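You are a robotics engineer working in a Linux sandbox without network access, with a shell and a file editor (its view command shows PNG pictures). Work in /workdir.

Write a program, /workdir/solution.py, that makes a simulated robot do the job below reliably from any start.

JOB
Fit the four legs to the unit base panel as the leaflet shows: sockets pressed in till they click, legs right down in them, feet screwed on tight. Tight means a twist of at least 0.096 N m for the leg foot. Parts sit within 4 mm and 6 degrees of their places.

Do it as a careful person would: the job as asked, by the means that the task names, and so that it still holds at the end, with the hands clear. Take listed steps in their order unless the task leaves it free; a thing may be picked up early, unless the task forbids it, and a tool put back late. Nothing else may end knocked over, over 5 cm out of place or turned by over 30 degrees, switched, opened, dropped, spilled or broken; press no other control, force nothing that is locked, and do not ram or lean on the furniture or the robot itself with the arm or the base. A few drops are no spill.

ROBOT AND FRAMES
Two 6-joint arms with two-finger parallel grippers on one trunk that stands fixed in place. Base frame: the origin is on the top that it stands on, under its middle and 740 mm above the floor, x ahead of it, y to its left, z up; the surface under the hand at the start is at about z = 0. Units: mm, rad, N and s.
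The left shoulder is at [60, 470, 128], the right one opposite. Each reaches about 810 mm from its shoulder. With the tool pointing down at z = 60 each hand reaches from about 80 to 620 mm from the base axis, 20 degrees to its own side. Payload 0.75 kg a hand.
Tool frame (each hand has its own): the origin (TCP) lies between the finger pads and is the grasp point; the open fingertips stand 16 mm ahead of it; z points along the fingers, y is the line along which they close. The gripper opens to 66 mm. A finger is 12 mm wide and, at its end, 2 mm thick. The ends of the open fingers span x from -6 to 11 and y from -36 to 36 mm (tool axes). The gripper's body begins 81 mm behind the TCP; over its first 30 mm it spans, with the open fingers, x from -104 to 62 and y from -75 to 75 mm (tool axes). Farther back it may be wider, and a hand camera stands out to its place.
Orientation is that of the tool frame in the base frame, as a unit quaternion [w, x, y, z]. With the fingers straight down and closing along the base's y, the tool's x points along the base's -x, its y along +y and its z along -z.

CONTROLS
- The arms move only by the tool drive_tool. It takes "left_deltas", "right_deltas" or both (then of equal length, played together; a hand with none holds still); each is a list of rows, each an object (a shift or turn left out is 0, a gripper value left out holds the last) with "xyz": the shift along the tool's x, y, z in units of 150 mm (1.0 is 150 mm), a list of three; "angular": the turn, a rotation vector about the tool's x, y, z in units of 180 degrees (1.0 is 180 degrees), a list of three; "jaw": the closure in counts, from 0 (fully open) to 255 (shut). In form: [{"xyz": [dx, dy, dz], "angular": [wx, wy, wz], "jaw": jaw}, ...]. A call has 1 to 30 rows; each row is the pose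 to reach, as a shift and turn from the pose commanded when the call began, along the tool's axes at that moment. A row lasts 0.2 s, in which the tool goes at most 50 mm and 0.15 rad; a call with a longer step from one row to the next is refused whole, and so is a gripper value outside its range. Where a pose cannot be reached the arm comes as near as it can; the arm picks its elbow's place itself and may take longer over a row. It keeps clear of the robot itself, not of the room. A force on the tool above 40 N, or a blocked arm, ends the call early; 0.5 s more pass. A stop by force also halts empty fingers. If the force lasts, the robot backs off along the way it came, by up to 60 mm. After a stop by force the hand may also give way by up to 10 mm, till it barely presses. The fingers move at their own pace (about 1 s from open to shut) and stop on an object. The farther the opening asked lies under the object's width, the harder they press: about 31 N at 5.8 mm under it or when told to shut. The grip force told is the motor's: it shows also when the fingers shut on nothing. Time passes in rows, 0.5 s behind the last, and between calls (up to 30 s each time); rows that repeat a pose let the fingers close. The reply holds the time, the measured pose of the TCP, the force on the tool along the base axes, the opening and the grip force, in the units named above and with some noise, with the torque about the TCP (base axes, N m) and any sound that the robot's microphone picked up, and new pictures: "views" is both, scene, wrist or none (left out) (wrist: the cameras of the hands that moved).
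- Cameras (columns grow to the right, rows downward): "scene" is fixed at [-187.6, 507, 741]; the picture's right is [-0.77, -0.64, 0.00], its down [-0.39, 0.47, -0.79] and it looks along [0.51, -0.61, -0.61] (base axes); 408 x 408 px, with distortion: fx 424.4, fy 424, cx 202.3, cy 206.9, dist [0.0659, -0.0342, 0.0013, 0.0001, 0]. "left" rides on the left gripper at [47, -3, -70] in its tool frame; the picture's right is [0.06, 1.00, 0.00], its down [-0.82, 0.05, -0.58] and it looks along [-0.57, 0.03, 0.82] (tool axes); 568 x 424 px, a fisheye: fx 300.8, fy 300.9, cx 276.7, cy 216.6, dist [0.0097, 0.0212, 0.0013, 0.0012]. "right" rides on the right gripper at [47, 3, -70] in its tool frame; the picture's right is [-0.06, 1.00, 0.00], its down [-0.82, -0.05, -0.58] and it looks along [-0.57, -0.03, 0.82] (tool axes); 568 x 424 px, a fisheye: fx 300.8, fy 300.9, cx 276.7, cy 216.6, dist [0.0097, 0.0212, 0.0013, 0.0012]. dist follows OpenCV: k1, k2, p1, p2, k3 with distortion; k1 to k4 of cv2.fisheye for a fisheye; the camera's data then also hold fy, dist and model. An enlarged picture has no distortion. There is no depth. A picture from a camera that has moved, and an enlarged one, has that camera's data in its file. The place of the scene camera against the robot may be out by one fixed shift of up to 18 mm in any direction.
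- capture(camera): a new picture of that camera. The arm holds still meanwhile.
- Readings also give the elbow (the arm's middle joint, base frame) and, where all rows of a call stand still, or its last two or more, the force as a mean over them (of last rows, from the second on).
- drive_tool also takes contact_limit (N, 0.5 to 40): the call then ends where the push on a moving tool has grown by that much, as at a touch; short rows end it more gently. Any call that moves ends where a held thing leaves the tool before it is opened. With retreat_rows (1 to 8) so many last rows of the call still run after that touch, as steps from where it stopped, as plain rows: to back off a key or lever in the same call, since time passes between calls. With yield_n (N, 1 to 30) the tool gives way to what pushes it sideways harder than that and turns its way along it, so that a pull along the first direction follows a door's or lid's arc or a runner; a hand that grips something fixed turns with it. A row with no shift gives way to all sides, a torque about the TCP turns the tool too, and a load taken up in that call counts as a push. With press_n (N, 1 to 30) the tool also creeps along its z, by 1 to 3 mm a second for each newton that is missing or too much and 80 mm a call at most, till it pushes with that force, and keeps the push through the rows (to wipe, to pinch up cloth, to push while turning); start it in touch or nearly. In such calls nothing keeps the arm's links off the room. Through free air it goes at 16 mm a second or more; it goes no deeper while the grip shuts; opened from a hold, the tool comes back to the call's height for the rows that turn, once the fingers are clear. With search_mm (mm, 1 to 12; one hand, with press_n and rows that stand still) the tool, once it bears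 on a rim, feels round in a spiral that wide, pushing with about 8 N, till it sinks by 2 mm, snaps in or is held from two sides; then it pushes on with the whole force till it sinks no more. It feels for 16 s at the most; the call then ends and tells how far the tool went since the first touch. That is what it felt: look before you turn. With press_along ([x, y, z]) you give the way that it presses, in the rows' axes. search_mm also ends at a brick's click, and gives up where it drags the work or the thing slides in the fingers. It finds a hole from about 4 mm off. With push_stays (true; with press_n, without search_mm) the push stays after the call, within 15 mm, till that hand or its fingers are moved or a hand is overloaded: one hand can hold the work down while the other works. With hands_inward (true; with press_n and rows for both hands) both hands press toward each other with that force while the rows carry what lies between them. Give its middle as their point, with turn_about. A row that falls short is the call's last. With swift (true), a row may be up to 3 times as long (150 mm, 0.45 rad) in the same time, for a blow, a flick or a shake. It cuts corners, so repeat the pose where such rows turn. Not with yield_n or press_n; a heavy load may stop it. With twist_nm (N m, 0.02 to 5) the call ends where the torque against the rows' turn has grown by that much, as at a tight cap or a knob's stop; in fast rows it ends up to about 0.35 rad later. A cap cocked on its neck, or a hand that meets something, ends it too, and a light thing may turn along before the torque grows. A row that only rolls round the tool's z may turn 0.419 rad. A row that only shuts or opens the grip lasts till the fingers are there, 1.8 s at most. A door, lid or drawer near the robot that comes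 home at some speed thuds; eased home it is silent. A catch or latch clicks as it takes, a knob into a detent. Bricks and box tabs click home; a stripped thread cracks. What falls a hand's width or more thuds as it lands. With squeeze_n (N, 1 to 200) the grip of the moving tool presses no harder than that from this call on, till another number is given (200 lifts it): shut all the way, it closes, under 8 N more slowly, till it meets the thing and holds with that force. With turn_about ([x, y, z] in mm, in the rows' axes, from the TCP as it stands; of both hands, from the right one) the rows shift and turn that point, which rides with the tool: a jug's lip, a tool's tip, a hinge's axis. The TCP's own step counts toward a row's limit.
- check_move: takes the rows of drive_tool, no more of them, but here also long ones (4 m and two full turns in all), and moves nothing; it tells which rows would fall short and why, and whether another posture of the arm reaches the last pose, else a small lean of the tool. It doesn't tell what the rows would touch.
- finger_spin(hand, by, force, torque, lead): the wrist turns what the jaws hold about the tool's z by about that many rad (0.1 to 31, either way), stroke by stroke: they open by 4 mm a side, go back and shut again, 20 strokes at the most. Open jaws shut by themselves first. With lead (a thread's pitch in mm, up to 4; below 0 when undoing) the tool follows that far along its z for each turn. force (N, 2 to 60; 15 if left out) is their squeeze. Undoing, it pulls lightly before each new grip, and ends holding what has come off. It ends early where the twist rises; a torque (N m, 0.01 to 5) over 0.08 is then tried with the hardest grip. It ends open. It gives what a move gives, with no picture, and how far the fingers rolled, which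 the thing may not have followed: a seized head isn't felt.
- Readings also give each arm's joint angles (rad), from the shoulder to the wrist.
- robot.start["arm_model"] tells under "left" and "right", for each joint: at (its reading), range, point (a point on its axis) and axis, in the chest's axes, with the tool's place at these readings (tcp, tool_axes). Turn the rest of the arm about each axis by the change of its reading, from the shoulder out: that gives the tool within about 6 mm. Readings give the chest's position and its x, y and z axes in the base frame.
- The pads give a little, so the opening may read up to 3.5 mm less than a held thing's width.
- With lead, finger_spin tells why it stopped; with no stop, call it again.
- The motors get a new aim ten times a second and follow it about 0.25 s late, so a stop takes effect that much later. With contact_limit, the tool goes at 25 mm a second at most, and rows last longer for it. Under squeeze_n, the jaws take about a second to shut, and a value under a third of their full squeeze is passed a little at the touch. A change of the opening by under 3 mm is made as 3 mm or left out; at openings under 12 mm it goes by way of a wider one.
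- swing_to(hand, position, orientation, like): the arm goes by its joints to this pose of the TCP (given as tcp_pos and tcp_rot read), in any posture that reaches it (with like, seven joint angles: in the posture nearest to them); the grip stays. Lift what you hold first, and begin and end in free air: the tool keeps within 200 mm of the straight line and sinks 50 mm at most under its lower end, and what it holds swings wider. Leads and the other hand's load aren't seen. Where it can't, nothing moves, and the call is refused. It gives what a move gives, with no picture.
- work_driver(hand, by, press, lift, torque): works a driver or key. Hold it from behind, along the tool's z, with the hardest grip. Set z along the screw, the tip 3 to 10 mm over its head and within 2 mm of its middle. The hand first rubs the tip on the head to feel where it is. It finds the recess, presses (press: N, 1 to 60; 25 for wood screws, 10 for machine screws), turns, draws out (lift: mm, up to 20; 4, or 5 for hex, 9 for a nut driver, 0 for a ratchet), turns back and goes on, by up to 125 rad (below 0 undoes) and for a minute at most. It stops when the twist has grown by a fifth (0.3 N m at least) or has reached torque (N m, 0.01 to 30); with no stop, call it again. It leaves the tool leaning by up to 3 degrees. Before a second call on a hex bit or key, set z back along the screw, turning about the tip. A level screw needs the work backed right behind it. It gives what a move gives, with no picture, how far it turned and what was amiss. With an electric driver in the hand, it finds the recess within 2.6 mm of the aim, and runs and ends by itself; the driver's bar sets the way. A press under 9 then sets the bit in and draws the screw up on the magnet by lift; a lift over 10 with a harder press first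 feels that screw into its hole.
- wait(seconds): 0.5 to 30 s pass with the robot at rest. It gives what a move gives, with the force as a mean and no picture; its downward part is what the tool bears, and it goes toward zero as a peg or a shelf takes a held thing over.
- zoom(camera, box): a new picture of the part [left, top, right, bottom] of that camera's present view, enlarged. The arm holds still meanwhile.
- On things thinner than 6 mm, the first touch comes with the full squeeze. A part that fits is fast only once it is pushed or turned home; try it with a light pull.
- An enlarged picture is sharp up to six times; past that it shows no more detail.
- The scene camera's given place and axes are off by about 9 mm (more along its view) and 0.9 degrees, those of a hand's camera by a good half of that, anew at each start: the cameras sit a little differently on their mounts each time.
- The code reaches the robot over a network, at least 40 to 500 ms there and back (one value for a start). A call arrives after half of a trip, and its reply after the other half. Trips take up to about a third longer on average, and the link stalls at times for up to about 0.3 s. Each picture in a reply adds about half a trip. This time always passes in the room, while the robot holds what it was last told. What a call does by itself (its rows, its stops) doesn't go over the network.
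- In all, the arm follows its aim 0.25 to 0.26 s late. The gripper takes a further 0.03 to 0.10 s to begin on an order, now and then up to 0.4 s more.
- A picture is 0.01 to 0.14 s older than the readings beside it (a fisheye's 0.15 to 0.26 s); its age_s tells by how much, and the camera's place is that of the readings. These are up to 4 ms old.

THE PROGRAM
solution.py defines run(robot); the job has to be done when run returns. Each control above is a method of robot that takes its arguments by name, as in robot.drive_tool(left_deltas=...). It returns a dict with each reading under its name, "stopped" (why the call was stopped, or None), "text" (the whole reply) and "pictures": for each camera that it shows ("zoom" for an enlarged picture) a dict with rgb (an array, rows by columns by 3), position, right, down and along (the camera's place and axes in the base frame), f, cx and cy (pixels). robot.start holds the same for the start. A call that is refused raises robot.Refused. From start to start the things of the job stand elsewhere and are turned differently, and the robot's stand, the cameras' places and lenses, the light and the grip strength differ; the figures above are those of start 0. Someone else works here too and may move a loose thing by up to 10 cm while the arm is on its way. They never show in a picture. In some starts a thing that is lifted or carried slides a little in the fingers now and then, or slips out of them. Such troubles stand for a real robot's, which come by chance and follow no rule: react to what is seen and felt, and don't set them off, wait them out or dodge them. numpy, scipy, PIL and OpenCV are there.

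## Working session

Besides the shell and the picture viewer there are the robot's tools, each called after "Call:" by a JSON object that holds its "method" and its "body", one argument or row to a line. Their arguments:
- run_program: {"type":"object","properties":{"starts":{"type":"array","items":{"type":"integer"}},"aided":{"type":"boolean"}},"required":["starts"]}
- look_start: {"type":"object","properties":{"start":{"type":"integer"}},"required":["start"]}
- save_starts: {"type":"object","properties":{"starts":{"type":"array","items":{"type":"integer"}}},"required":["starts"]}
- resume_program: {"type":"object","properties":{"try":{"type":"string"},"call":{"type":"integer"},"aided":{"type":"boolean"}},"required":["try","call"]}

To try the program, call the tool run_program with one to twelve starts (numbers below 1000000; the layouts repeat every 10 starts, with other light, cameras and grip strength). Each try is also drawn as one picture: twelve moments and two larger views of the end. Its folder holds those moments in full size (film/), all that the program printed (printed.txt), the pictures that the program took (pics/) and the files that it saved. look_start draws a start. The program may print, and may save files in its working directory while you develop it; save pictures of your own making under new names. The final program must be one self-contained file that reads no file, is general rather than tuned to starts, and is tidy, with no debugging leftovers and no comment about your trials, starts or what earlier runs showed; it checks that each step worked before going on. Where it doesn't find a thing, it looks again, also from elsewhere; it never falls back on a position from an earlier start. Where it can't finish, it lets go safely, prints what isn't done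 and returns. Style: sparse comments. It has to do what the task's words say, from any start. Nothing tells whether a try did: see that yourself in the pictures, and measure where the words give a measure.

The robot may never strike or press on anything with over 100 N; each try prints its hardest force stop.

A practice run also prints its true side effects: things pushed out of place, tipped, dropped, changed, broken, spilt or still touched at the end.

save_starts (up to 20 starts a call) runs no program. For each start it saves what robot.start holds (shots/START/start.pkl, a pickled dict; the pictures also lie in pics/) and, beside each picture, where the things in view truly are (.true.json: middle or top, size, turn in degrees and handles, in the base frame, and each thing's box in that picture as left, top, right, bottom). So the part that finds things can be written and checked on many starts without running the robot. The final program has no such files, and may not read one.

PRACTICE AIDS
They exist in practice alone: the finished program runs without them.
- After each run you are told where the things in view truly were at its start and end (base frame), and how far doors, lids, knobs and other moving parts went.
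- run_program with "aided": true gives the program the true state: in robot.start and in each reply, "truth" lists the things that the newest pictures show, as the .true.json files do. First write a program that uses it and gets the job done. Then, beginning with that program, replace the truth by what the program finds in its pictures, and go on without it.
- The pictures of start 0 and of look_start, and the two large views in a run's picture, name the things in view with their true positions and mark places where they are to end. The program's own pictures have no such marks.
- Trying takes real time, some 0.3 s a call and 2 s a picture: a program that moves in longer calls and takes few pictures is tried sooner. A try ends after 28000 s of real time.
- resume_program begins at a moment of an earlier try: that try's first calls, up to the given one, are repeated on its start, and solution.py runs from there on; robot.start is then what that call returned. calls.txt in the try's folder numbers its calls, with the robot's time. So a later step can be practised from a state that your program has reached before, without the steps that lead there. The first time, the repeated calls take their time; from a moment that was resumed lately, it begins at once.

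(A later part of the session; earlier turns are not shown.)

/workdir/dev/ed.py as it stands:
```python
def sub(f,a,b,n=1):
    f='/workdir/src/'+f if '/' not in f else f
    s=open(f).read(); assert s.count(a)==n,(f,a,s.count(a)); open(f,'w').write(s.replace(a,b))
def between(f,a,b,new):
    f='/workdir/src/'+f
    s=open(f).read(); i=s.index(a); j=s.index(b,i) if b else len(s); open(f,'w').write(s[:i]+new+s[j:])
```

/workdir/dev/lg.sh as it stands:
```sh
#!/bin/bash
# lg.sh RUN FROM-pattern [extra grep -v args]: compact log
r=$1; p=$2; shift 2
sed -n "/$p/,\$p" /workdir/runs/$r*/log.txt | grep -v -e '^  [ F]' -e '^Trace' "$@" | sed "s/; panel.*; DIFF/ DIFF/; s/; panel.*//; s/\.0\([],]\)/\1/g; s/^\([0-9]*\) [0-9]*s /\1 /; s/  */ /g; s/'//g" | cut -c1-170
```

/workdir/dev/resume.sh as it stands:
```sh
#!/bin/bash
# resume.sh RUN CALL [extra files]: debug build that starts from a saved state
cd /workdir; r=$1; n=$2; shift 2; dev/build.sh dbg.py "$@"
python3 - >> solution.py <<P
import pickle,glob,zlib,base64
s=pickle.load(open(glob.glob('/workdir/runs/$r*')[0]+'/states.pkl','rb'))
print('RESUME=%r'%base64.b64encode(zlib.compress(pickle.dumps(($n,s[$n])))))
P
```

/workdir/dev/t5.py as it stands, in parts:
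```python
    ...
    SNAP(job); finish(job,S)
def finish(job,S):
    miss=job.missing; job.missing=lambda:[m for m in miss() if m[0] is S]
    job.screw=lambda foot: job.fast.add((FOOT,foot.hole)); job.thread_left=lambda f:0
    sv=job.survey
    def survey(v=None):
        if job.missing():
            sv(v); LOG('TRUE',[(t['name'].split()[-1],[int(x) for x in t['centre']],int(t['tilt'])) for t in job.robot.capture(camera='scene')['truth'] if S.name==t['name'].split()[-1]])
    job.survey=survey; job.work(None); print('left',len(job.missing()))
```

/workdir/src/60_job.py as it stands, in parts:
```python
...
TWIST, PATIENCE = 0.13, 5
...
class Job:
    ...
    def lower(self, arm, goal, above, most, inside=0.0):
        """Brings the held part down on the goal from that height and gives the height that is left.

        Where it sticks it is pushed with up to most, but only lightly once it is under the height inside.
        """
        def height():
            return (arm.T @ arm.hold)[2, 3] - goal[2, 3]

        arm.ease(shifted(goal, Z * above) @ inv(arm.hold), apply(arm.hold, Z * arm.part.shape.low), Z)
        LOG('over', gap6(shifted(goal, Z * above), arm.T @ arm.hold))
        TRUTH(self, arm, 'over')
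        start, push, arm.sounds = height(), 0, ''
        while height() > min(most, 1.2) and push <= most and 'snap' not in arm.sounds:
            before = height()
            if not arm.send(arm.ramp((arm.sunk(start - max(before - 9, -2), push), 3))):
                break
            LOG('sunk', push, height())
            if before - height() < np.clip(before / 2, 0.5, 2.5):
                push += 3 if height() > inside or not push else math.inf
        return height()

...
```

```bash
cd /workdir; python3 - <<'E'
exec(open('/workdir/dev/ed.py').read())
F='60_job.py'
sub(F,"and push <= most and 'snap'","and push <= (most if height() > inside else 3) and 'snap'")
sub(F,"                push += 3 if height() > inside or not push else math.inf\n","                push += 3\n")
sub('/workdir/dev/t5.py',"def finish(job,S):\n","def finish(job,S):\n    global PATIENCE\n    PATIENCE=2\n")
E
dev/resume.sh 025_start24 102 t5.py; echo "SEED=2; NDROP=4" >> solution.py
```

```text
(no output)
```

Call:
{"method": "resume_program", "body": {
  "try": "025_start24",
  "call": 102,
  "aided": true
}}

```text
start 24: the program ran to its end; ended at 681 s after 403 calls; force stops 0; side effects: none; picture: runs/028_start24/film.png
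truly, at the start (base frame, mm): unit leg middle [196.0, -270.0, 48.0], turned 128.0 degrees; unit leg middle [323.0, -399.0, 48.0], turned 66.0 degrees; unit leg middle [393.0, -393.0, 48.0], turned -89.0 degrees; unit leg middle [436.0, -444.0, 48.0], turned -97.0 degrees; leg socket middle [476.0, 278.0, 22.0], turned 62.0 degrees; leg foot middle [215.0, -477.0, 21.0], turned -84.0 degrees; leg socket middle [422.0, 138.0, 28.0], turned -90.0 degrees; leg foot middle [435.0, -640.0, 21.0], turned -5.0 degrees; leg socket middle [338.0, 222.0, 28.0], turned -90.0 degrees; leg foot middle [400.0, -537.0, 21.0], turned 0.0 degrees; leg socket middle [316.0, 73.0, 22.0], turned 0.0 degrees; leg foot middle [519.0, -511.0, 21.0], turned -135.0 degrees; unit base panel middle [400.0, -150.0, 9.0], turned -90.0 degrees
truly, at the end (base frame, mm): unit leg middle [196.0, -270.0, 48.0], turned 128.0 degrees; unit leg middle [323.0, -399.0, 48.0], turned 66.0 degrees; unit leg middle [393.0, -393.0, 48.0], turned -89.0 degrees; unit leg middle [436.0, -444.0, 48.0], turned -97.0 degrees; leg socket middle [480.0, -289.0, 28.0], turned 96.0 degrees; leg foot middle [215.0, -477.0, 21.0], turned -84.0 degrees; leg socket middle [479.0, -9.0, 28.0], turned -121.0 degrees; leg foot middle [435.0, -640.0, 21.0], turned -5.0 degrees; leg socket middle [319.0, -9.0, 28.0], turned 61.0 degrees; leg foot middle [400.0, -537.0, 21.0], turned 0.0 degrees; leg socket middle [320.0, -289.0, 28.0], turned -176.0 degrees; leg foot middle [519.0, -511.0, 21.0], turned -135.0 degrees; unit base panel middle [400.0, -149.0, 9.0], turned -90.0 degrees; leaflet middle [649.0, -211.0, 133.0], turned -90.0 degrees
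Trouble: a socket is not where it was
left 0
```

```bash
cd /workdir; dev/lg.sh 028 'dropped' -e ' sunk' -e ' held' -e ' at ' -e ' panel' -e thud -e ' over ' -e snap | sed 's/ [lf]([^)]*)//g' | cut -c1-170 | tail -62
```

```text
119 dropped [387.2 34.1 178.9]
123 see socket 109 1.00 [-0.1 -0.3 0.7 -0.1 0.1 -0. ]
134 see socket 79 1.00 [-0.2 0.1 2.1 0. -0. 0. ]
136 dropped [340.7 18.7 141.3]
140 see socket 107 1.00 [ 0.1 -0.8 0.9 0.1 -0.1 0. ]
151 see socket 80 1.00 [-0.4 0.1 1. -0.1 0.1 -0. ]
153 dropped [413.5 -56.4 168. ]
157 see socket 121 0.96 [-0.6 -0.4 0.1 -0. 0.9 -0.4]
168 see socket 91 1.00 [ 0.1 -0.3 0.9 -0.3 -0.2 0.2]
170 dropped [422.1 174.3 150.8]
235 TRUE [(socket, [405, 180, 40], 0), (socket, [341, 19, 40], 0), (socket, [434, -12, 40], 29), (socket, [390, 56, 22], 26)]
235 ---- carry socket 3 right [340.9 16.6 38.1] 30.00 False
239 see socket 83 0.69 [-2.3 0.2 3. 0.2 -0.1 -0. ]
250 see socket 66 0.93 [-0. 0.3 1. 0. 0. -0. ]
253 see socket 93 0.98 [ 0.2 -0. -0.2 -0. -0. -0. ]
272 see socket 75 0.99 [ 0.4 0.9 0.4 -0.1 -0.2 -0. ]
273 ---- carry socket 1 left [433.6 -14.8 39.8] 15.00 False
277 see socket 12 0.11 [ 1. -2.4 0.1 1.2 -0.8 0.3]
277 #### trouble a socket is not where it was
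340 TRUE [(socket, [405, 180, 40], 0), (socket, [480, -10, 28], 0), (socket, [404, 5, 40], 29), (socket, [390, 56, 22], 26)]
340 ---- carry socket 1 left [403.5 2.3 38.6] 15.00 False
343 see socket 94 0.82 [-1.5 0.4 1.4 -0.4 2.4 -1. ]
354 see socket 77 1.00 [ 1. -1. 0.5 -0. -0. -0. ]
357 see socket 87 1.00 [-0.7 0.4 -0.2 0.1 -0. 0. ]
373 see socket 117 0.99 [-0.3 0.2 0.4 -0.3 -0.2 -0. ]
374 ---- carry socket 2 left [405.4 177.4 38.9] 37.00 [397.7 -81.7 30. ]
377 see socket 125 0.98 [-0.3 -0.2 1.5 0.7 -0.6 0. ]
388 see socket 63 0.65 [ 0.3 0.3 1.4 0.1 0.1 -0. ]
391 see socket 97 1.00 [-0.2 -0.3 -0.5 -0. -0.1 -0.1]
403 ---- carry socket 2 right [397.7 -81.7 40. ] 0.00 False
407 see socket 107 1.00 [-0.5 -2.1 -0. 0.2 -0.2 0. ]
418 see socket 63 1.00 [ 0.2 -0.1 0.8 0.1 0.1 -0. ]
421 see socket 81 1.00 [ 0. -1. 0. -0.1 -0. 0. ]
437 see socket 107 1.00 [-0. 0.2 -0.5 0. -0.3 -0. ]
438 ---- carry socket 0 left [389.9 54.4 22.5] 37.00 [396.5 -82.5 30.2]
442 see socket 98 0.78 [ 0.6 0.3 -0.2 0.9 2.2 -1.2]
453 see socket 94 0.97 [ 0. -0.5 1.6 0. 0.3 -0.2]
456 see socket 85 0.97 [-0.2 -0.2 0.5 -0. -0. -0. ]
467 ---- carry socket 0 right [396.5 -82.5 40.2] 0.00 False
471 see socket 108 1.00 [-0.4 -2.4 -0.2 0.2 -0.2 -0. ]
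482 see socket 63 1.00 [ 0.1 0.1 0.6 -0.2 -0.2 0. ]
485 see socket 81 1.00 [-0.9 -1.2 -0.7 -0.1 -0.1 0. ]
504 see socket 107 1.00 [ 0.6 0.5 0.7 0.1 -0.4 -0. ]
```

```bash
cd /workdir; ls; ls src dev; wc -l src/*; cat dev/build.sh; cat dev/dbg.py
```

```text
__pycache__
dev
pics
runs
shots
solution.py
src
start0
v
dev:
an1.py
an2.py
an3.py
an4.py
an5.py
an6.py
an7.py
an8.py
an9.py
b1.py
b2.py
b3.py
b4.py
b5.py
b6.py
base.py
build.sh
c1.py
c2.py
c3.py
c4.py
c5.py
c6.py
c7.py
cal.py
cal0.pkl
dbg.py
dg.py
ed.py
exp1.py
exp2.py
exp3.py
exp4.py
exp5.py
exp6.py
exp7.py
exph.py
h1.py
jr.py
k1.py
k10.py
k2.py
k3.py
k4.py
k5.py
k6.py
k7.py
k8.py
k9.py
lg.sh
lib.py
mk16.py
pics.py
rec.py
replay.py
resume.sh
s1.py
s2.py
st.sh
surveys.py
sv.py
t1.py
t2.py
t3.py
t4.py
t5.py

src:
10_geom.py
20_shapes.py
30_vision.py
35_room.py
37_find.py
40_arm.py
50_plan.py
60_job.py
70_run.py
  103 src/10_geom.py
  119 src/20_shapes.py
  198 src/30_vision.py
   82 src/35_room.py
  192 src/37_find.py
  318 src/40_arm.py
  113 src/50_plan.py
  458 src/60_job.py
   15 src/70_run.py
 1598 total
#!/bin/bash
# usage: build.sh [extra files]
cd /workdir; cat src/[0-8]*.py > solution.py; for f in "$@"; do cat dev/$f >> solution.py; done; python3 -m py_compile solution.py

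import pickle, time, traceback, base64, zlib
np.set_printoptions(suppress=True, linewidth=220, precision=1)
DEBUG=False; RESUME=None; MAIN=None
_log=open('log.txt','w'); _S={'n':0,'t':0}; _snaps={}
def _f(x):
    if isinstance(x,np.ndarray) and x.shape==(6,): return str(x*[1,1,1,57.3,57.3,57.3])
    if isinstance(x,(float,np.floating)): return '%.2f'%x
    return str(x)
def LOG(*a): _log.write('%d %.0fs '%(_S['n'],_S['t'])+' '.join(_f(x) for x in a)+'\n'); _log.flush()
def notes(r):
    return ' | '.join(l for l in r['text'].split('\n') if not l.startswith(('t:','left_','right_','chest','left joints','right joints','stops so far')))
class Rec:
    def __init__(self, robot):
        self._r = robot; self.start = robot.start; self.Refused = robot.Refused; self.log = []; self.truth = {}
    def __getattr__(self, name):
        def call(**kw):
            r = getattr(self._r, name)(**kw); _S['n']+=1; _S['t']=r.get('t',_S['t'])
            self.log.append((name, kw, {k:v for k,v in r.items() if k!='pictures'}))
            if r.get('stopped') or r.get('heard') or 'out of reach' in r['text']: LOG('   !',name,notes(r)[:130])
            return r
        return call
def TRUTH(job,arm,tag,part=None):
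    rb=job.robot
    if not rb.start.get('truth'): return
    p=(part or arm.part); c=p.middle if part else apply(arm.T@arm.hold,p.shape.middle)
    t=rb.capture(camera='scene')['truth']
    near=sorted([x for x in t if norm((np.array(x['centre'])-c)[:2])<30 or 'panel' in x['name']],key=lambda x:-x['centre'][2])
    y={x['name'].split()[-1]:x['yaw'] for x in near}
    LOG('   truth',tag,' '.join('%s %s y%d t%d;'%(x['name'].split()[-1],[int(v) for v in x['centre']],x['yaw'],x['tilt']) for x in near),
        'DIFF %d'%((y['foot']-y['leg'])%360) if 'foot' in y and 'leg' in y else '')
def CHECK(job):
    LOG('STOCK',len(job.room.parts),'panel',log6(job.room.panel)[[0,1,5]]*[1,1,57.3],'leaflet',job.room.leaflet is not None,
        ' '.join('%s%d%s'%(p.shape.name[0],p.hole,'+' if (p.shape,p.hole) in job.fast else '-') if p.hole is not None else '%s(%d,%d,%d|%d)'%(p.shape.name[0],*p.middle,angle(p.T[:3,2],Z)/DEG) for p in job.room.parts))
    SNAP(job)
def SNAP(job):
    arms=[{k:v for k,v in a.__dict__.items() if k not in('robot','reply','part')} for a in job.arms]
    for d in arms: d['wide']=dict(d['wide'],rgb=None); d['part']=None
    r=job.room
    _snaps[_S['n']]=pickle.loads(pickle.dumps(dict(arms=arms,panel=r.panel,leaflet=r.leaflet,vacated=r.vacated,
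        parts=[(p.shape.name,p.T,p.hole,(p.shape,p.hole) in job.fast,0) for p in r.parts])))
def restore(robot):
    n,st=pickle.loads(zlib.decompress(base64.b64decode(RESUME))); _S['n']=n
    job=Job.__new__(Job); job.robot=robot; job.arms=[]; job.fast=set(); job.target=None; job.presses=[0]*4; job.random=np.random.default_rng(1); job.troubles=(Trouble,robot.Refused,np.linalg.LinAlgError)
    for d in st['arms']:
        a=Arm.__new__(Arm); a.__dict__.update(d); a.robot=robot; a.wide['rgb']=np.full((424,568,3),100,np.uint8); job.arms.append(a)
    job.room=r=Room([a.shoulder for a in job.arms]); r.panel,r.leaflet,r.vacated,r.unknown=st['panel'],st['leaflet'],st['vacated'],False
    for name,T,hole,done,clicked in st['parts']:
        p=Part(next(s for s in SHAPES if s.name==name),T); p.hole=hole; r.parts.append(p)
        if done: job.fast.add((p.shape,hole))
    rep=robot.wait(seconds=0.5)
    for a in job.arms: a.take(rep)
    return job
_run=run
def run(robot):
    global Job,PATIENCE
    PATIENCE=4
    robot=Rec(robot); job=restore(robot) if RESUME else Job(robot); n0=_S['n']-len(robot.log)
    try:
        if MAIN: MAIN(job)
        else:
            if RESUME:
                job.calibrate=lambda: None; first=[1]; sv=job.survey
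                job.survey=lambda v=None: first.pop() if first else sv(v)
            Job=lambda r: job; _run(robot)
    except Exception: LOG(traceback.format_exc()); print(traceback.format_exc()[-200:])
    finally:
        SNAP(job); pickle.dump(robot.log,open('log.pkl','wb')); pickle.dump(_snaps,open('states.pkl','wb')); open('n0.txt','w').write(str(n0))
```

```bash
cd /workdir; cat src/60_job.py
```

```text
# ---------------------------------------------------------------- the job

# Poses for looking over the table: heading toward the other arm (degrees), reach, height, lean, roll.
SURVEY = [(-22, 240, 280, -0.38, 0), (-25, 440, 225, -0.2, 0), (-15, 500, 260, 0.3, 0), (5, 500, 260, 0.3, 0.5),
          (0, 440, 225, -0.2, 0.5), (22, 240, 280, -0.38, 0), (25, 440, 225, -0.2, -0.6), (25, 500, 260, 0.3, -0.4),
          (62, 440, 225, -0.2, 0), (68, 240, 280, -0.38, 0)]
TWIST, PATIENCE = 0.13, 5


def surround(shape, T, margin):
    middle = apply(T, shape.middle)
    rims = apply(T, shape.rims.reshape(-1, 3))
    return rims + unit(rims - middle) * margin


class Job:
    def __init__(self, robot):
        self.robot = robot
        self.arms = [Arm(robot, side) for side in ('right', 'left')]
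        self.room = Room([arm.shoulder for arm in self.arms])
        self.fast, self.presses, self.target = set(), [0] * len(HOLES), None
        self.random = np.random.default_rng(1)
        self.troubles = (Trouble, robot.Refused, np.linalg.LinAlgError)

    # Getting about

    def travel(self, arm, T, jaw=None):
        """Goes to T by the joints, with the shoulder raised as far as is needed to clear everything."""
        arm.anchor()
        q, ways = arm.joints(T), []
        if q is None:
            raise Trouble(f'the {arm.side} arm cannot reach that far')
        for up in (0, 0.07, 0.14, 0.22, 0.32, 0.45, 0.6):
            raised = np.eye(6)[1] * -up
            path = arm.between([arm.q, arm.q + raised, q + raised, q] if up else [arm.q, q])
            gaps = self.room.clearance([arm.true(x)[0] for x in [arm.q] + path], arm.balls(), [arm.part])
            steps = np.arange(len(gaps))
            wanted = np.minimum(35, np.minimum(gaps[0] + 3 * steps, gaps[-1] + 3 * steps[::-1]))
            ways.append(((gaps - wanted).min(), path))
            if ways[-1][0] > -4:
                break
        arm.follow(max(ways, key=lambda way: way[0])[1], jaw)

    def park(self, arm):
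        home = arm.aim(arm.shoulder * (1, 1, 0) + (260, 0, 270))
        if norm(gap6(home, arm.T)[:3]) > 40:
            self.travel(arm, home)

    def use(self, arm):
        for other in self.arms:
            if other is not arm:
                self.park(other)

    # Looking round

    def sweep(self, arm, jitter):
        inward, views = -np.sign(arm.shoulder[1]), []
        for heading, reach, height, tilt, roll in SURVEY:
            heading, roll = inward * (np.array([heading * DEG, roll]) + jitter * self.random.uniform(-1, 1, 2) * (0.15, 0.6))
            T = arm.aim(arm.shoulder * (1, 1, 0) + level(heading) * reach + Z * height, tilt, roll)
            if arm.joints(T) is not None:
                self.travel(arm, T, OPEN)
                arm.knows_fingers = arm.knows_fingers or arm.find_fingers()
                views.append(arm.look())
        return views

    def circle_panel(self, arm):
        """Views of the panel from varied postures."""
        middle, views = self.room.panel[:3, 3], []
        for roll, side in ((-1.2, 0.3), (-0.6, -0.35), (0, 0.35), (0, 0), (0.6, 0.3), (1.2, -0.3)):
            for _ in range(500):
                p = middle * (1, 1, 0) + self.random.uniform((-220, -80, 200), (110, 330, 260)) * (1, np.sign(arm.shoulder[1]), 1)
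                T = turned(arm.aim(p, self.random.uniform(-0.35, 0.6), roll), level(arm.heading(p)) * side, p)
                camera = T @ arm.mount
                if angle(middle - camera[:3, 3], camera[:3, :3] @ (0, -0.2, 1)) < 0.45 and arm.joints(T) is not None:
                    self.travel(arm, T)
                    views.append(arm.look())
                    break
        return views

    def calibrate(self):
        room, views, panels = self.room, [], []
        for arm in self.arms:
            self.use(arm)
            own, panel = [], None
            for attempt in range(3):
                own += self.sweep(arm, attempt > 0)
                if room.panel is None:
                    room.panel = search_panel(own)
                if room.panel is not None and arm.knows_fingers:
                    own += self.circle_panel(arm)
                    panel = arm.calibrate(own, room.panel)
                if panel is not None:
                    break
            else:
                raise Trouble(f'the {arm.side} camera does not find the panel')
            views.append(own)
            panels.append(panel)
        room.panel = align(self.arms, panels, views)
        return views[0] + views[1]

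    def look_round(self):
        self.room.unknown, views = True, []
        for arm in self.arms:
            self.use(arm)
            views += self.sweep(arm, True)
        return views

    def take_stock(self, views):
        """Finds the panel, the leaflet and all parts anew; tells whether none is missing."""
        room, near = self.room, best_views(views, self.room.panel[:3, 3], 6)
        if not self.see_panel(near) and not self.see_panel(near, 130):
            raise Trouble('the panel is not to be seen')
        leaflet = search_leaflet(views, room.panel)
        room.leaflet, room.unknown = room.leaflet if leaflet is None else leaflet, False
        before, room.parts = room.parts, []
        for hole in range(len(HOLES)):
            for part in search_stack(views, room.panel @ pose(p=HOLES[hole])):
                part.hole = hole
                room.parts.append(part)
                if part.shape is FOOT and self.thread_left(part) > 5.5:
                    self.fast.discard((FOOT, hole))
        room.parts += [p for p in before if p.hole is None and p is not self.target and p.T[2, 2] > 0.8 and still_there(p, views)]
        return (search_parts(views, room, 0.6) or search_parts(views, room, 0.42)) and room.leaflet is not None

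    def see_panel(self, views, off=0):
        room, masks = self.room, [view.hidden.copy() for view in views]
        for view, part in itertools.product(views, room.parts):
            view.hide(part.shape, part.T)
        fit = refind_panel(views, room.panel, off) if off else fit_panel(views, room.panel, 6, 1.0)
        for view, mask in zip(views, masks):
            view.hidden = mask
        LOG('panel', fit and fit.count, fit and fit.support, fit and gap6(fit.T, room.panel))
        if fit is None or fit.support < 0.6 or fit.count < 25 * len(views):
            return False
        room.move_panel(fit.T)
        return True

    def close_up(self, arm, part):
        view = arm.look(surround(part.shape, part.T, 16))
        for other in self.room.parts:
            nearer = norm(other.middle - view.T[:3, 3]) < norm(part.middle - view.T[:3, 3])
            if other is not part and (nearer or part is arm.part or other.shape is SOCKET and other.hole == part.hole is not None):
                view.hide(other.shape, other.T)
        return view

    def accept(self, part, fit):
        LOG('see', part.shape.name, fit.count, fit.support, gap6(fit.T, part.T))
        if fit.support < 0.5 or fit.count < 30:
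            raise Trouble(f'a {part.shape.name} is not where it was')
        part.T = fit.T

    def see_part(self, arm, part, off, lift, tilt, pivot=None):
        view = self.close_up(arm, part)
        shifts = np.vstack([np.zeros(3), ring(6) * 1.3 * off])
        fits = [fit_part(part.shape, shifted(part.T, d), [view], off, lift, tilt, pivot) for d in shifts]
        self.accept(part, max(fits, key=lambda fit: fit.merit + 12 * (fit is fits[0])))
        if part.shape is LEG and part.hole is None:
            flipped = turned(part.T, part.T[:3, 0] * math.pi, part.middle)
            LOG('thread', threading(part.T, view) * 1000, threading(flipped, view) * 1000)
            if threading(flipped, view) > 0.008 + 2 * threading(part.T, view):
                part.T = flipped
                raise Replan

    def see_held(self, arm):
        """Measures how the part lies in the fingers."""
        part = arm.part
        part.T = arm.T @ arm.hold
        LOG('held')
        self.accept(part, fit_held(part.shape, arm.T, arm.hold, self.close_up(arm, part)))
        arm.hold = inv(arm.T) @ part.T

    # Handling

    def reach_for(self, arm, part, grasp):
        """Looks at a part from close by and shuts the fingers on it."""
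        self.use(arm)
        self.travel(arm, backed(part.T @ grasp), OPEN)
        level_part = angle(part.T[:3, 2], Z) < 0.1
        self.see_part(arm, part, 8, 2 if level_part else 4, 0.01 if level_part else 0.1)
        G = part.T @ grasp
        arm.ease(G, np.zeros(3), -G[:3, 2])
        LOG('at', gap6(G, arm.T))
        arm.grip(0)
        width = 2 * max(r for r, a, b in part.shape.stack if a <= grasp[2, 3] <= b)
        if not width - 7 < arm.width < width + 3:
            raise Trouble(f'the fingers missed the {part.shape.name}')

    def pick(self, arm, part, grasp):
        self.reach_for(arm, part, grasp)
        arm.part, arm.hold = part, centred(inv(arm.T) @ part.T)
        spot = np.r_[part.middle[:2], apply(part.T, part.shape.rims)[..., 2].min()]
        if spot[2] < 3 and self.room.fixed(spot + Z * 30) > 20:
            self.room.vacated.append(spot)
        arm.back_off(Z, 60)
        self.see_held(arm)

    def release(self, arm):
        arm.grip(OPEN)
        arm.part = None
        arm.back_off(-arm.T[:3, 2], BACK)

    def turn_for(self, arm, goal, skip):
        """The held part's best turn about its axis at the goal, as a pose in the part's frame."""
        def cost(turn):
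            G = goal @ turn @ inv(arm.hold)
            return strain(arm, self.room, [G, backed(G), shifted(G, Z * 85)], hand_balls(OPEN), skip) + angle(G[:3, 2], -Z) ** 2

        turn = min((pose(rot(Z * a * DEG)) for a in range(0, 360, 5)), key=cost)
        return turn if cost(turn) < math.inf else None

    def viewpoint(self, arm, G, mouth, taker):
        """A pose near above G from which the camera sees the panel's edges and the taker's mouth, clear of other parts."""
        room = self.room
        edges = apply(room.panel, panel_outline(Z * 300)[0])
        edges = edges[np.linalg.norm((edges - mouth.mean(0))[:, :2], axis=1) < 200]
        others = [p for p in room.parts if p.hole is not None and p is not taker]
        view, best = View(arm.wide, arm.mount), (-math.inf, None)
        view.hide_fingers(np.eye(4), arm.width)
        view.hide(arm.part.shape, arm.hold)
        for aside in np.vstack([np.zeros(3), ring(12) * 25, ring(12) * 45, ring(12) * 65]):
            T, merit = shifted(G, aside + Z * 62), -norm(aside) / 300
            for P in (mouth, edges):
                clear = view.sees(view.project(apply(inv(T), P)))
                for other in others:
                    clear &= ~other.shape.hit(apply(inv(other.T) @ T, arm.mount[:3, 3]), apply(inv(other.T), P))
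                merit += clear.mean()
            if merit > best[0] and strain(arm, room, [T], arm.balls(), [arm.part]) < 40:
                best = (merit, T)
        if best[1] is None:
            raise Trouble('there is no room over the place')
        return best[1]

    def lower(self, arm, goal, above, most, inside=0.0):
        """Brings the held part down on the goal from that height and gives the height that is left.

        Where it sticks it is pushed with up to most, but only lightly once it is under the height inside.
        """
        def height():
            return (arm.T @ arm.hold)[2, 3] - goal[2, 3]

        arm.ease(shifted(goal, Z * above) @ inv(arm.hold), apply(arm.hold, Z * arm.part.shape.low), Z)
        LOG('over', gap6(shifted(goal, Z * above), arm.T @ arm.hold))
        TRUTH(self, arm, 'over')
        start, push, arm.sounds = height(), 0, ''
        while height() > min(most, 1.2) and push <= (most if height() > inside else 3) and 'snap' not in arm.sounds:
            before = height()
            if not arm.send(arm.ramp((arm.sunk(start - max(before - 9, -2), push), 3))):
                break
            LOG('sunk', push, height())
            if before - height() < np.clip(before / 2, 0.5, 2.5):
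                push += 3
        return height()

    def put_down(self, arm, goals):
        """Sets the held part down at the first of the goals that the hand can reach."""
        part = arm.part
        for goal in goals:
            turn = self.turn_for(arm, goal, [part])
            if turn is not None:
                self.travel(arm, shifted(goal @ turn, Z * 66) @ inv(arm.hold))
                with contextlib.suppress(Trouble):
                    self.see_held(arm)
                self.lower(arm, goal @ turn, 8, 0)
                part.T = goal @ turn
                return self.release(arm)
        raise Trouble(f'the {part.shape.name} cannot be put down as it is held')

    def insert(self, arm, hole):
        """Slides the held part into its place at the hole and leaves the fingers on it."""
        room, part, shape = self.room, arm.part, arm.part.shape
        stack = [room.at(hole, below) for below in SHAPES[:SHAPES.index(shape)]]
        for attempt in range(4):
            turn = self.turn_for(arm, room.seat(hole, shape), stack + [part])
            if turn is None:
                raise Trouble(f'the {shape.name} cannot be fitted as it is held')
            goal = room.seat(hole, shape) @ turn
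            mouth = apply(goal, ring(12) * (10, 26, 18)[len(stack)] + Z * (shape.low + shape.entry))
            self.travel(arm, self.viewpoint(arm, shifted(goal, Z * shape.entry) @ inv(arm.hold), mouth, stack and stack[-1]))
            self.see_held(arm)
            known = self.see_panel([arm.look()])
            for below in stack:
                below.T = room.seat(hole, below.shape)
            if stack:
                self.see_part(arm, stack[-1], 1.5 if known else 5, 0.5, 0.03 if shape is FOOT else 0.004, np.zeros(3))
            elif not known:
                raise Trouble('the panel is not where it was')
            goal = room.seat(hole, shape) @ turn
            # A leg that is well inside its socket sinks home once it is let go.
            inside = shape.entry - 8 if shape is LEG else 0
            height = self.lower(arm, goal, shape.entry + 4, 9, inside)
            if arm.width < 15:
                raise Trouble(f'the {shape.name} slipped out')
            if height > 3 and 'snap' not in arm.sounds:
                self.see_held(arm)
                height = part.T[2, 3] - goal[2, 3]
            if height < max(3.5, inside) or 'snap' in arm.sounds:
                part.T, part.hole = room.seat(hole, shape), hole
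                return
            arm.back_off(Z, 60)
        raise Trouble(f'the {shape.name} does not go in')

    def press(self, arm, pushes):
        """Bears down on the held part, harder each time, till it is heard to snap in."""
        depth = arm.origin[0][2, 3] - arm.T[2, 3]
        for push in pushes:
            if 'snap' in arm.sounds or not arm.anchored:
                break
            ran = arm.send(arm.ramp((arm.sunk(depth, push), 5), (arm.sunk(depth, push), 3), (arm.sunk(depth), 4)))
            LOG('press', push, ran, arm.sounds, arm.reply['stopped'], gap6(arm.T, arm.origin[0]))
        return 'snap' in arm.sounds

    def stroke(self, arm, foot, turn, force, lean=np.eye(4), twist=None):
        """Turns the gripped foot clockwise, bearing on it with force, and lets go; tells whether the twist was felt."""
        turns = np.linspace(0, turn, math.ceil(turn / 0.13) + 1)
        path = arm.trace([lean @ shifted(turned(arm.T, -Z * a, foot.middle), -Z * PITCH * a / (2 * math.pi)) for a in turns])
        if path is None:
            raise Trouble('the hand cannot turn the foot')
        aims, felt = arm.lead(path, force), False
        if twist:
            arm.play(arm.ramp((aims[0], 4)))
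            felt = not arm.send(aims[1:5], twist_nm=twist) and 'torque' in (arm.reply['stopped'] or '')
            # The hand springs back at such a stop, so the stroke goes on behind it.
            aims = aims[4:]
        arm.play(arm.ramp((aims[0], 3)) + aims[1:])
        LOG('stroke', self.thread_left(foot), force, felt, arm.reply[arm.side + '_moment'][2], 'q6 %.0f' % ((arm.sent - arm.q)[5] * 1e3),
            'F1 %.1f' % ((arm.sent - arm.q)[0] * 43e3 / norm((foot.middle - arm.shoulder)[:2])), gap6(arm.T, arm.true(path[-1])[0])[:3])
        arm.play(arm.ramp((arm.q - arm.lag.mean(1), 3)))
        foot.T = shifted(foot.T, -Z * np.clip(self.thread_left(foot), 0, PITCH * turn / (2 * math.pi)))
        self.release(arm)
        TRUTH(self, arm, 'stroke', foot)
        return felt

    def thread_left(self, foot):
        return foot.T[2, 3] - self.room.panel[2, 3] - LEG.seat - FOOT.seat + THREAD_LENGTH

    def screw(self, foot):
        """The leg is free to spin in its socket: a push holds it while the foot runs down, a sideways load binds it for the twist."""
        arm, tilt, first, last = plan_stroke(self.arms, self.room, foot)
        LOG('strokes', foot.hole, arm.side, tilt / DEG, (first - last) / DEG)
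        ahead, tries = THREAD_LENGTH + 0.5, 0
        for _ in range(30):
            ahead = np.clip(ahead, self.thread_left(foot) - 4, self.thread_left(foot) + 1.5)
            if ahead > 0:
                self.reach_for(arm, foot, FOOT.grasp(first, tilt))
                self.stroke(arm, foot, first - last, -Z * 10)
                ahead -= 0.95 * PITCH * (first - last) / (2 * math.pi)
            elif tries < 4:
                turn = 50 * DEG
                self.reach_for(arm, foot, FOOT.grasp((first + last + turn) / 2, tilt))
                side, lean = binding(arm, self.room, foot)
                if self.stroke(arm, foot, turn, side * (1.5 + 0.15 * tries) - Z * (13 + tries), lean, TWIST):
                    return self.fast.add((FOOT, foot.hole))
                tries += 1
        raise Trouble('a foot does not get tight')

    def place(self, shape, hole):
        """Carries a part to the hole, or to a stop on the way there."""
        part, arm, grasp, stop = plan_carry(self.arms, self.room, shape, hole)
        LOG('---- carry', shape.name, hole, arm.side, part.middle, angle(grasp[:3, 2], -Z) / DEG, stop is not None and stop[:3, 3])
        self.target = part
        self.pick(arm, part, grasp)
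        if stop is not None:
            return self.put_down(arm, [stop])
        self.fast.discard((shape, hole))
        self.insert(arm, hole)
        self.settle(arm, part, (19, 25) if shape is SOCKET else ())

    def press_again(self, socket):
        self.presses[socket.hole] += 1
        if self.presses[socket.hole] > 4:
            print('A socket goes no deeper, but was not heard to click.')
            return self.fast.add((SOCKET, socket.hole))
        place = Place(self.room, SOCKET, socket.T, [socket])
        cost, arm, grasp = best_carry(self.arms, place, place)
        if arm is None:
            raise Trouble('no hand reaches the socket')
        self.reach_for(arm, socket, grasp)
        arm.sounds = ''
        self.settle(arm, socket, (19, 25, 30))

    def settle(self, arm, part, pushes):
        """Presses the part home, lets go and checks how it sits."""
        seat = self.room.seat(part.hole, part.shape)
        if self.press(arm, pushes) and part.shape is SOCKET:
            self.fast.add((SOCKET, part.hole))
        self.release(arm)
        self.see_part(arm, part, 5, 4, 0.02)
        TRUTH(self, arm, 'placed', part)
        if abs(part.T[2, 3] - seat[2, 3]) > 7:
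            raise Trouble(f'the {part.shape.name} is not home')

    def advance(self, shape, hole):
        """Does the next thing toward having that part fitted at the hole."""
        part = self.room.at(hole, shape)
        SNAP(self)
        if part is None:
            self.place(shape, hole)
        elif shape is FOOT:
            self.screw(part)
        else:
            self.press_again(part)

    def missing(self):
        """Steps still to do, in the leaflet's order; the holes that are hardest to reach come first."""
        far = sorted(range(len(HOLES)), key=lambda k: -norm(apply(self.room.panel, HOLES[k]) - self.arms[0].shoulder))
        return [(shape, k) for shape in SHAPES for k in far
                if not (self.room.at(k, shape) and (shape is LEG or (shape, k) in self.fast))]

    def free_hands(self):
        """Sets down what a hand still holds and takes the hands clear."""
        room = self.room
        for arm in self.arms:
            part = arm.part if arm.part and arm.part.hole is None else None
            if part:
                arm.grip(0)
            if part and arm.width > 15:
                goals = [T for lean in (0, LYING[part.shape], angle(arm.hold[:3, 2], -Z) / DEG)
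                         for T in sorted((p.T for p in resting_places(room, part, lean)), key=lambda T: norm((T - room.panel)[:2, 3]))]
                if room.clearance([arm.T], arm.balls(), [part])[0] < 15:
                    arm.back_off(Z, 60)
                self.put_down(arm, goals)
            elif arm.part or arm.width < OPEN - 4 or room.clearance([arm.T], arm.balls())[0] < 15:
                self.release(arm)

    def survey(self, views=None):
        for _ in range(2):
            complete = self.take_stock(views or self.look_round())
            CHECK(self)
            if complete:
                return
            views = None

    def work(self, views):
        """Works on till a fresh look round shows nothing left to do; after any trouble it looks round, too."""
        fewest, idle = math.inf, 0
        while idle < PATIENCE:
            try:
                self.free_hands()
                self.survey(views)
                if not self.missing():
                    return
                for _ in range(40):
                    if self.missing():
                        with contextlib.suppress(Replan):
                            self.advance(*self.missing()[0])
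            except self.troubles as trouble:
                print('Trouble:', trouble)
                LOG('#### trouble', trouble)
            left = len(self.missing())
            views, fewest, idle = None, min(fewest, left), 0 if left < fewest else idle + 1

    def withdraw(self):
        for step in [self.free_hands] + [lambda arm=arm: self.park(arm) for arm in self.arms]:
            with contextlib.suppress(*self.troubles):
                step()
```

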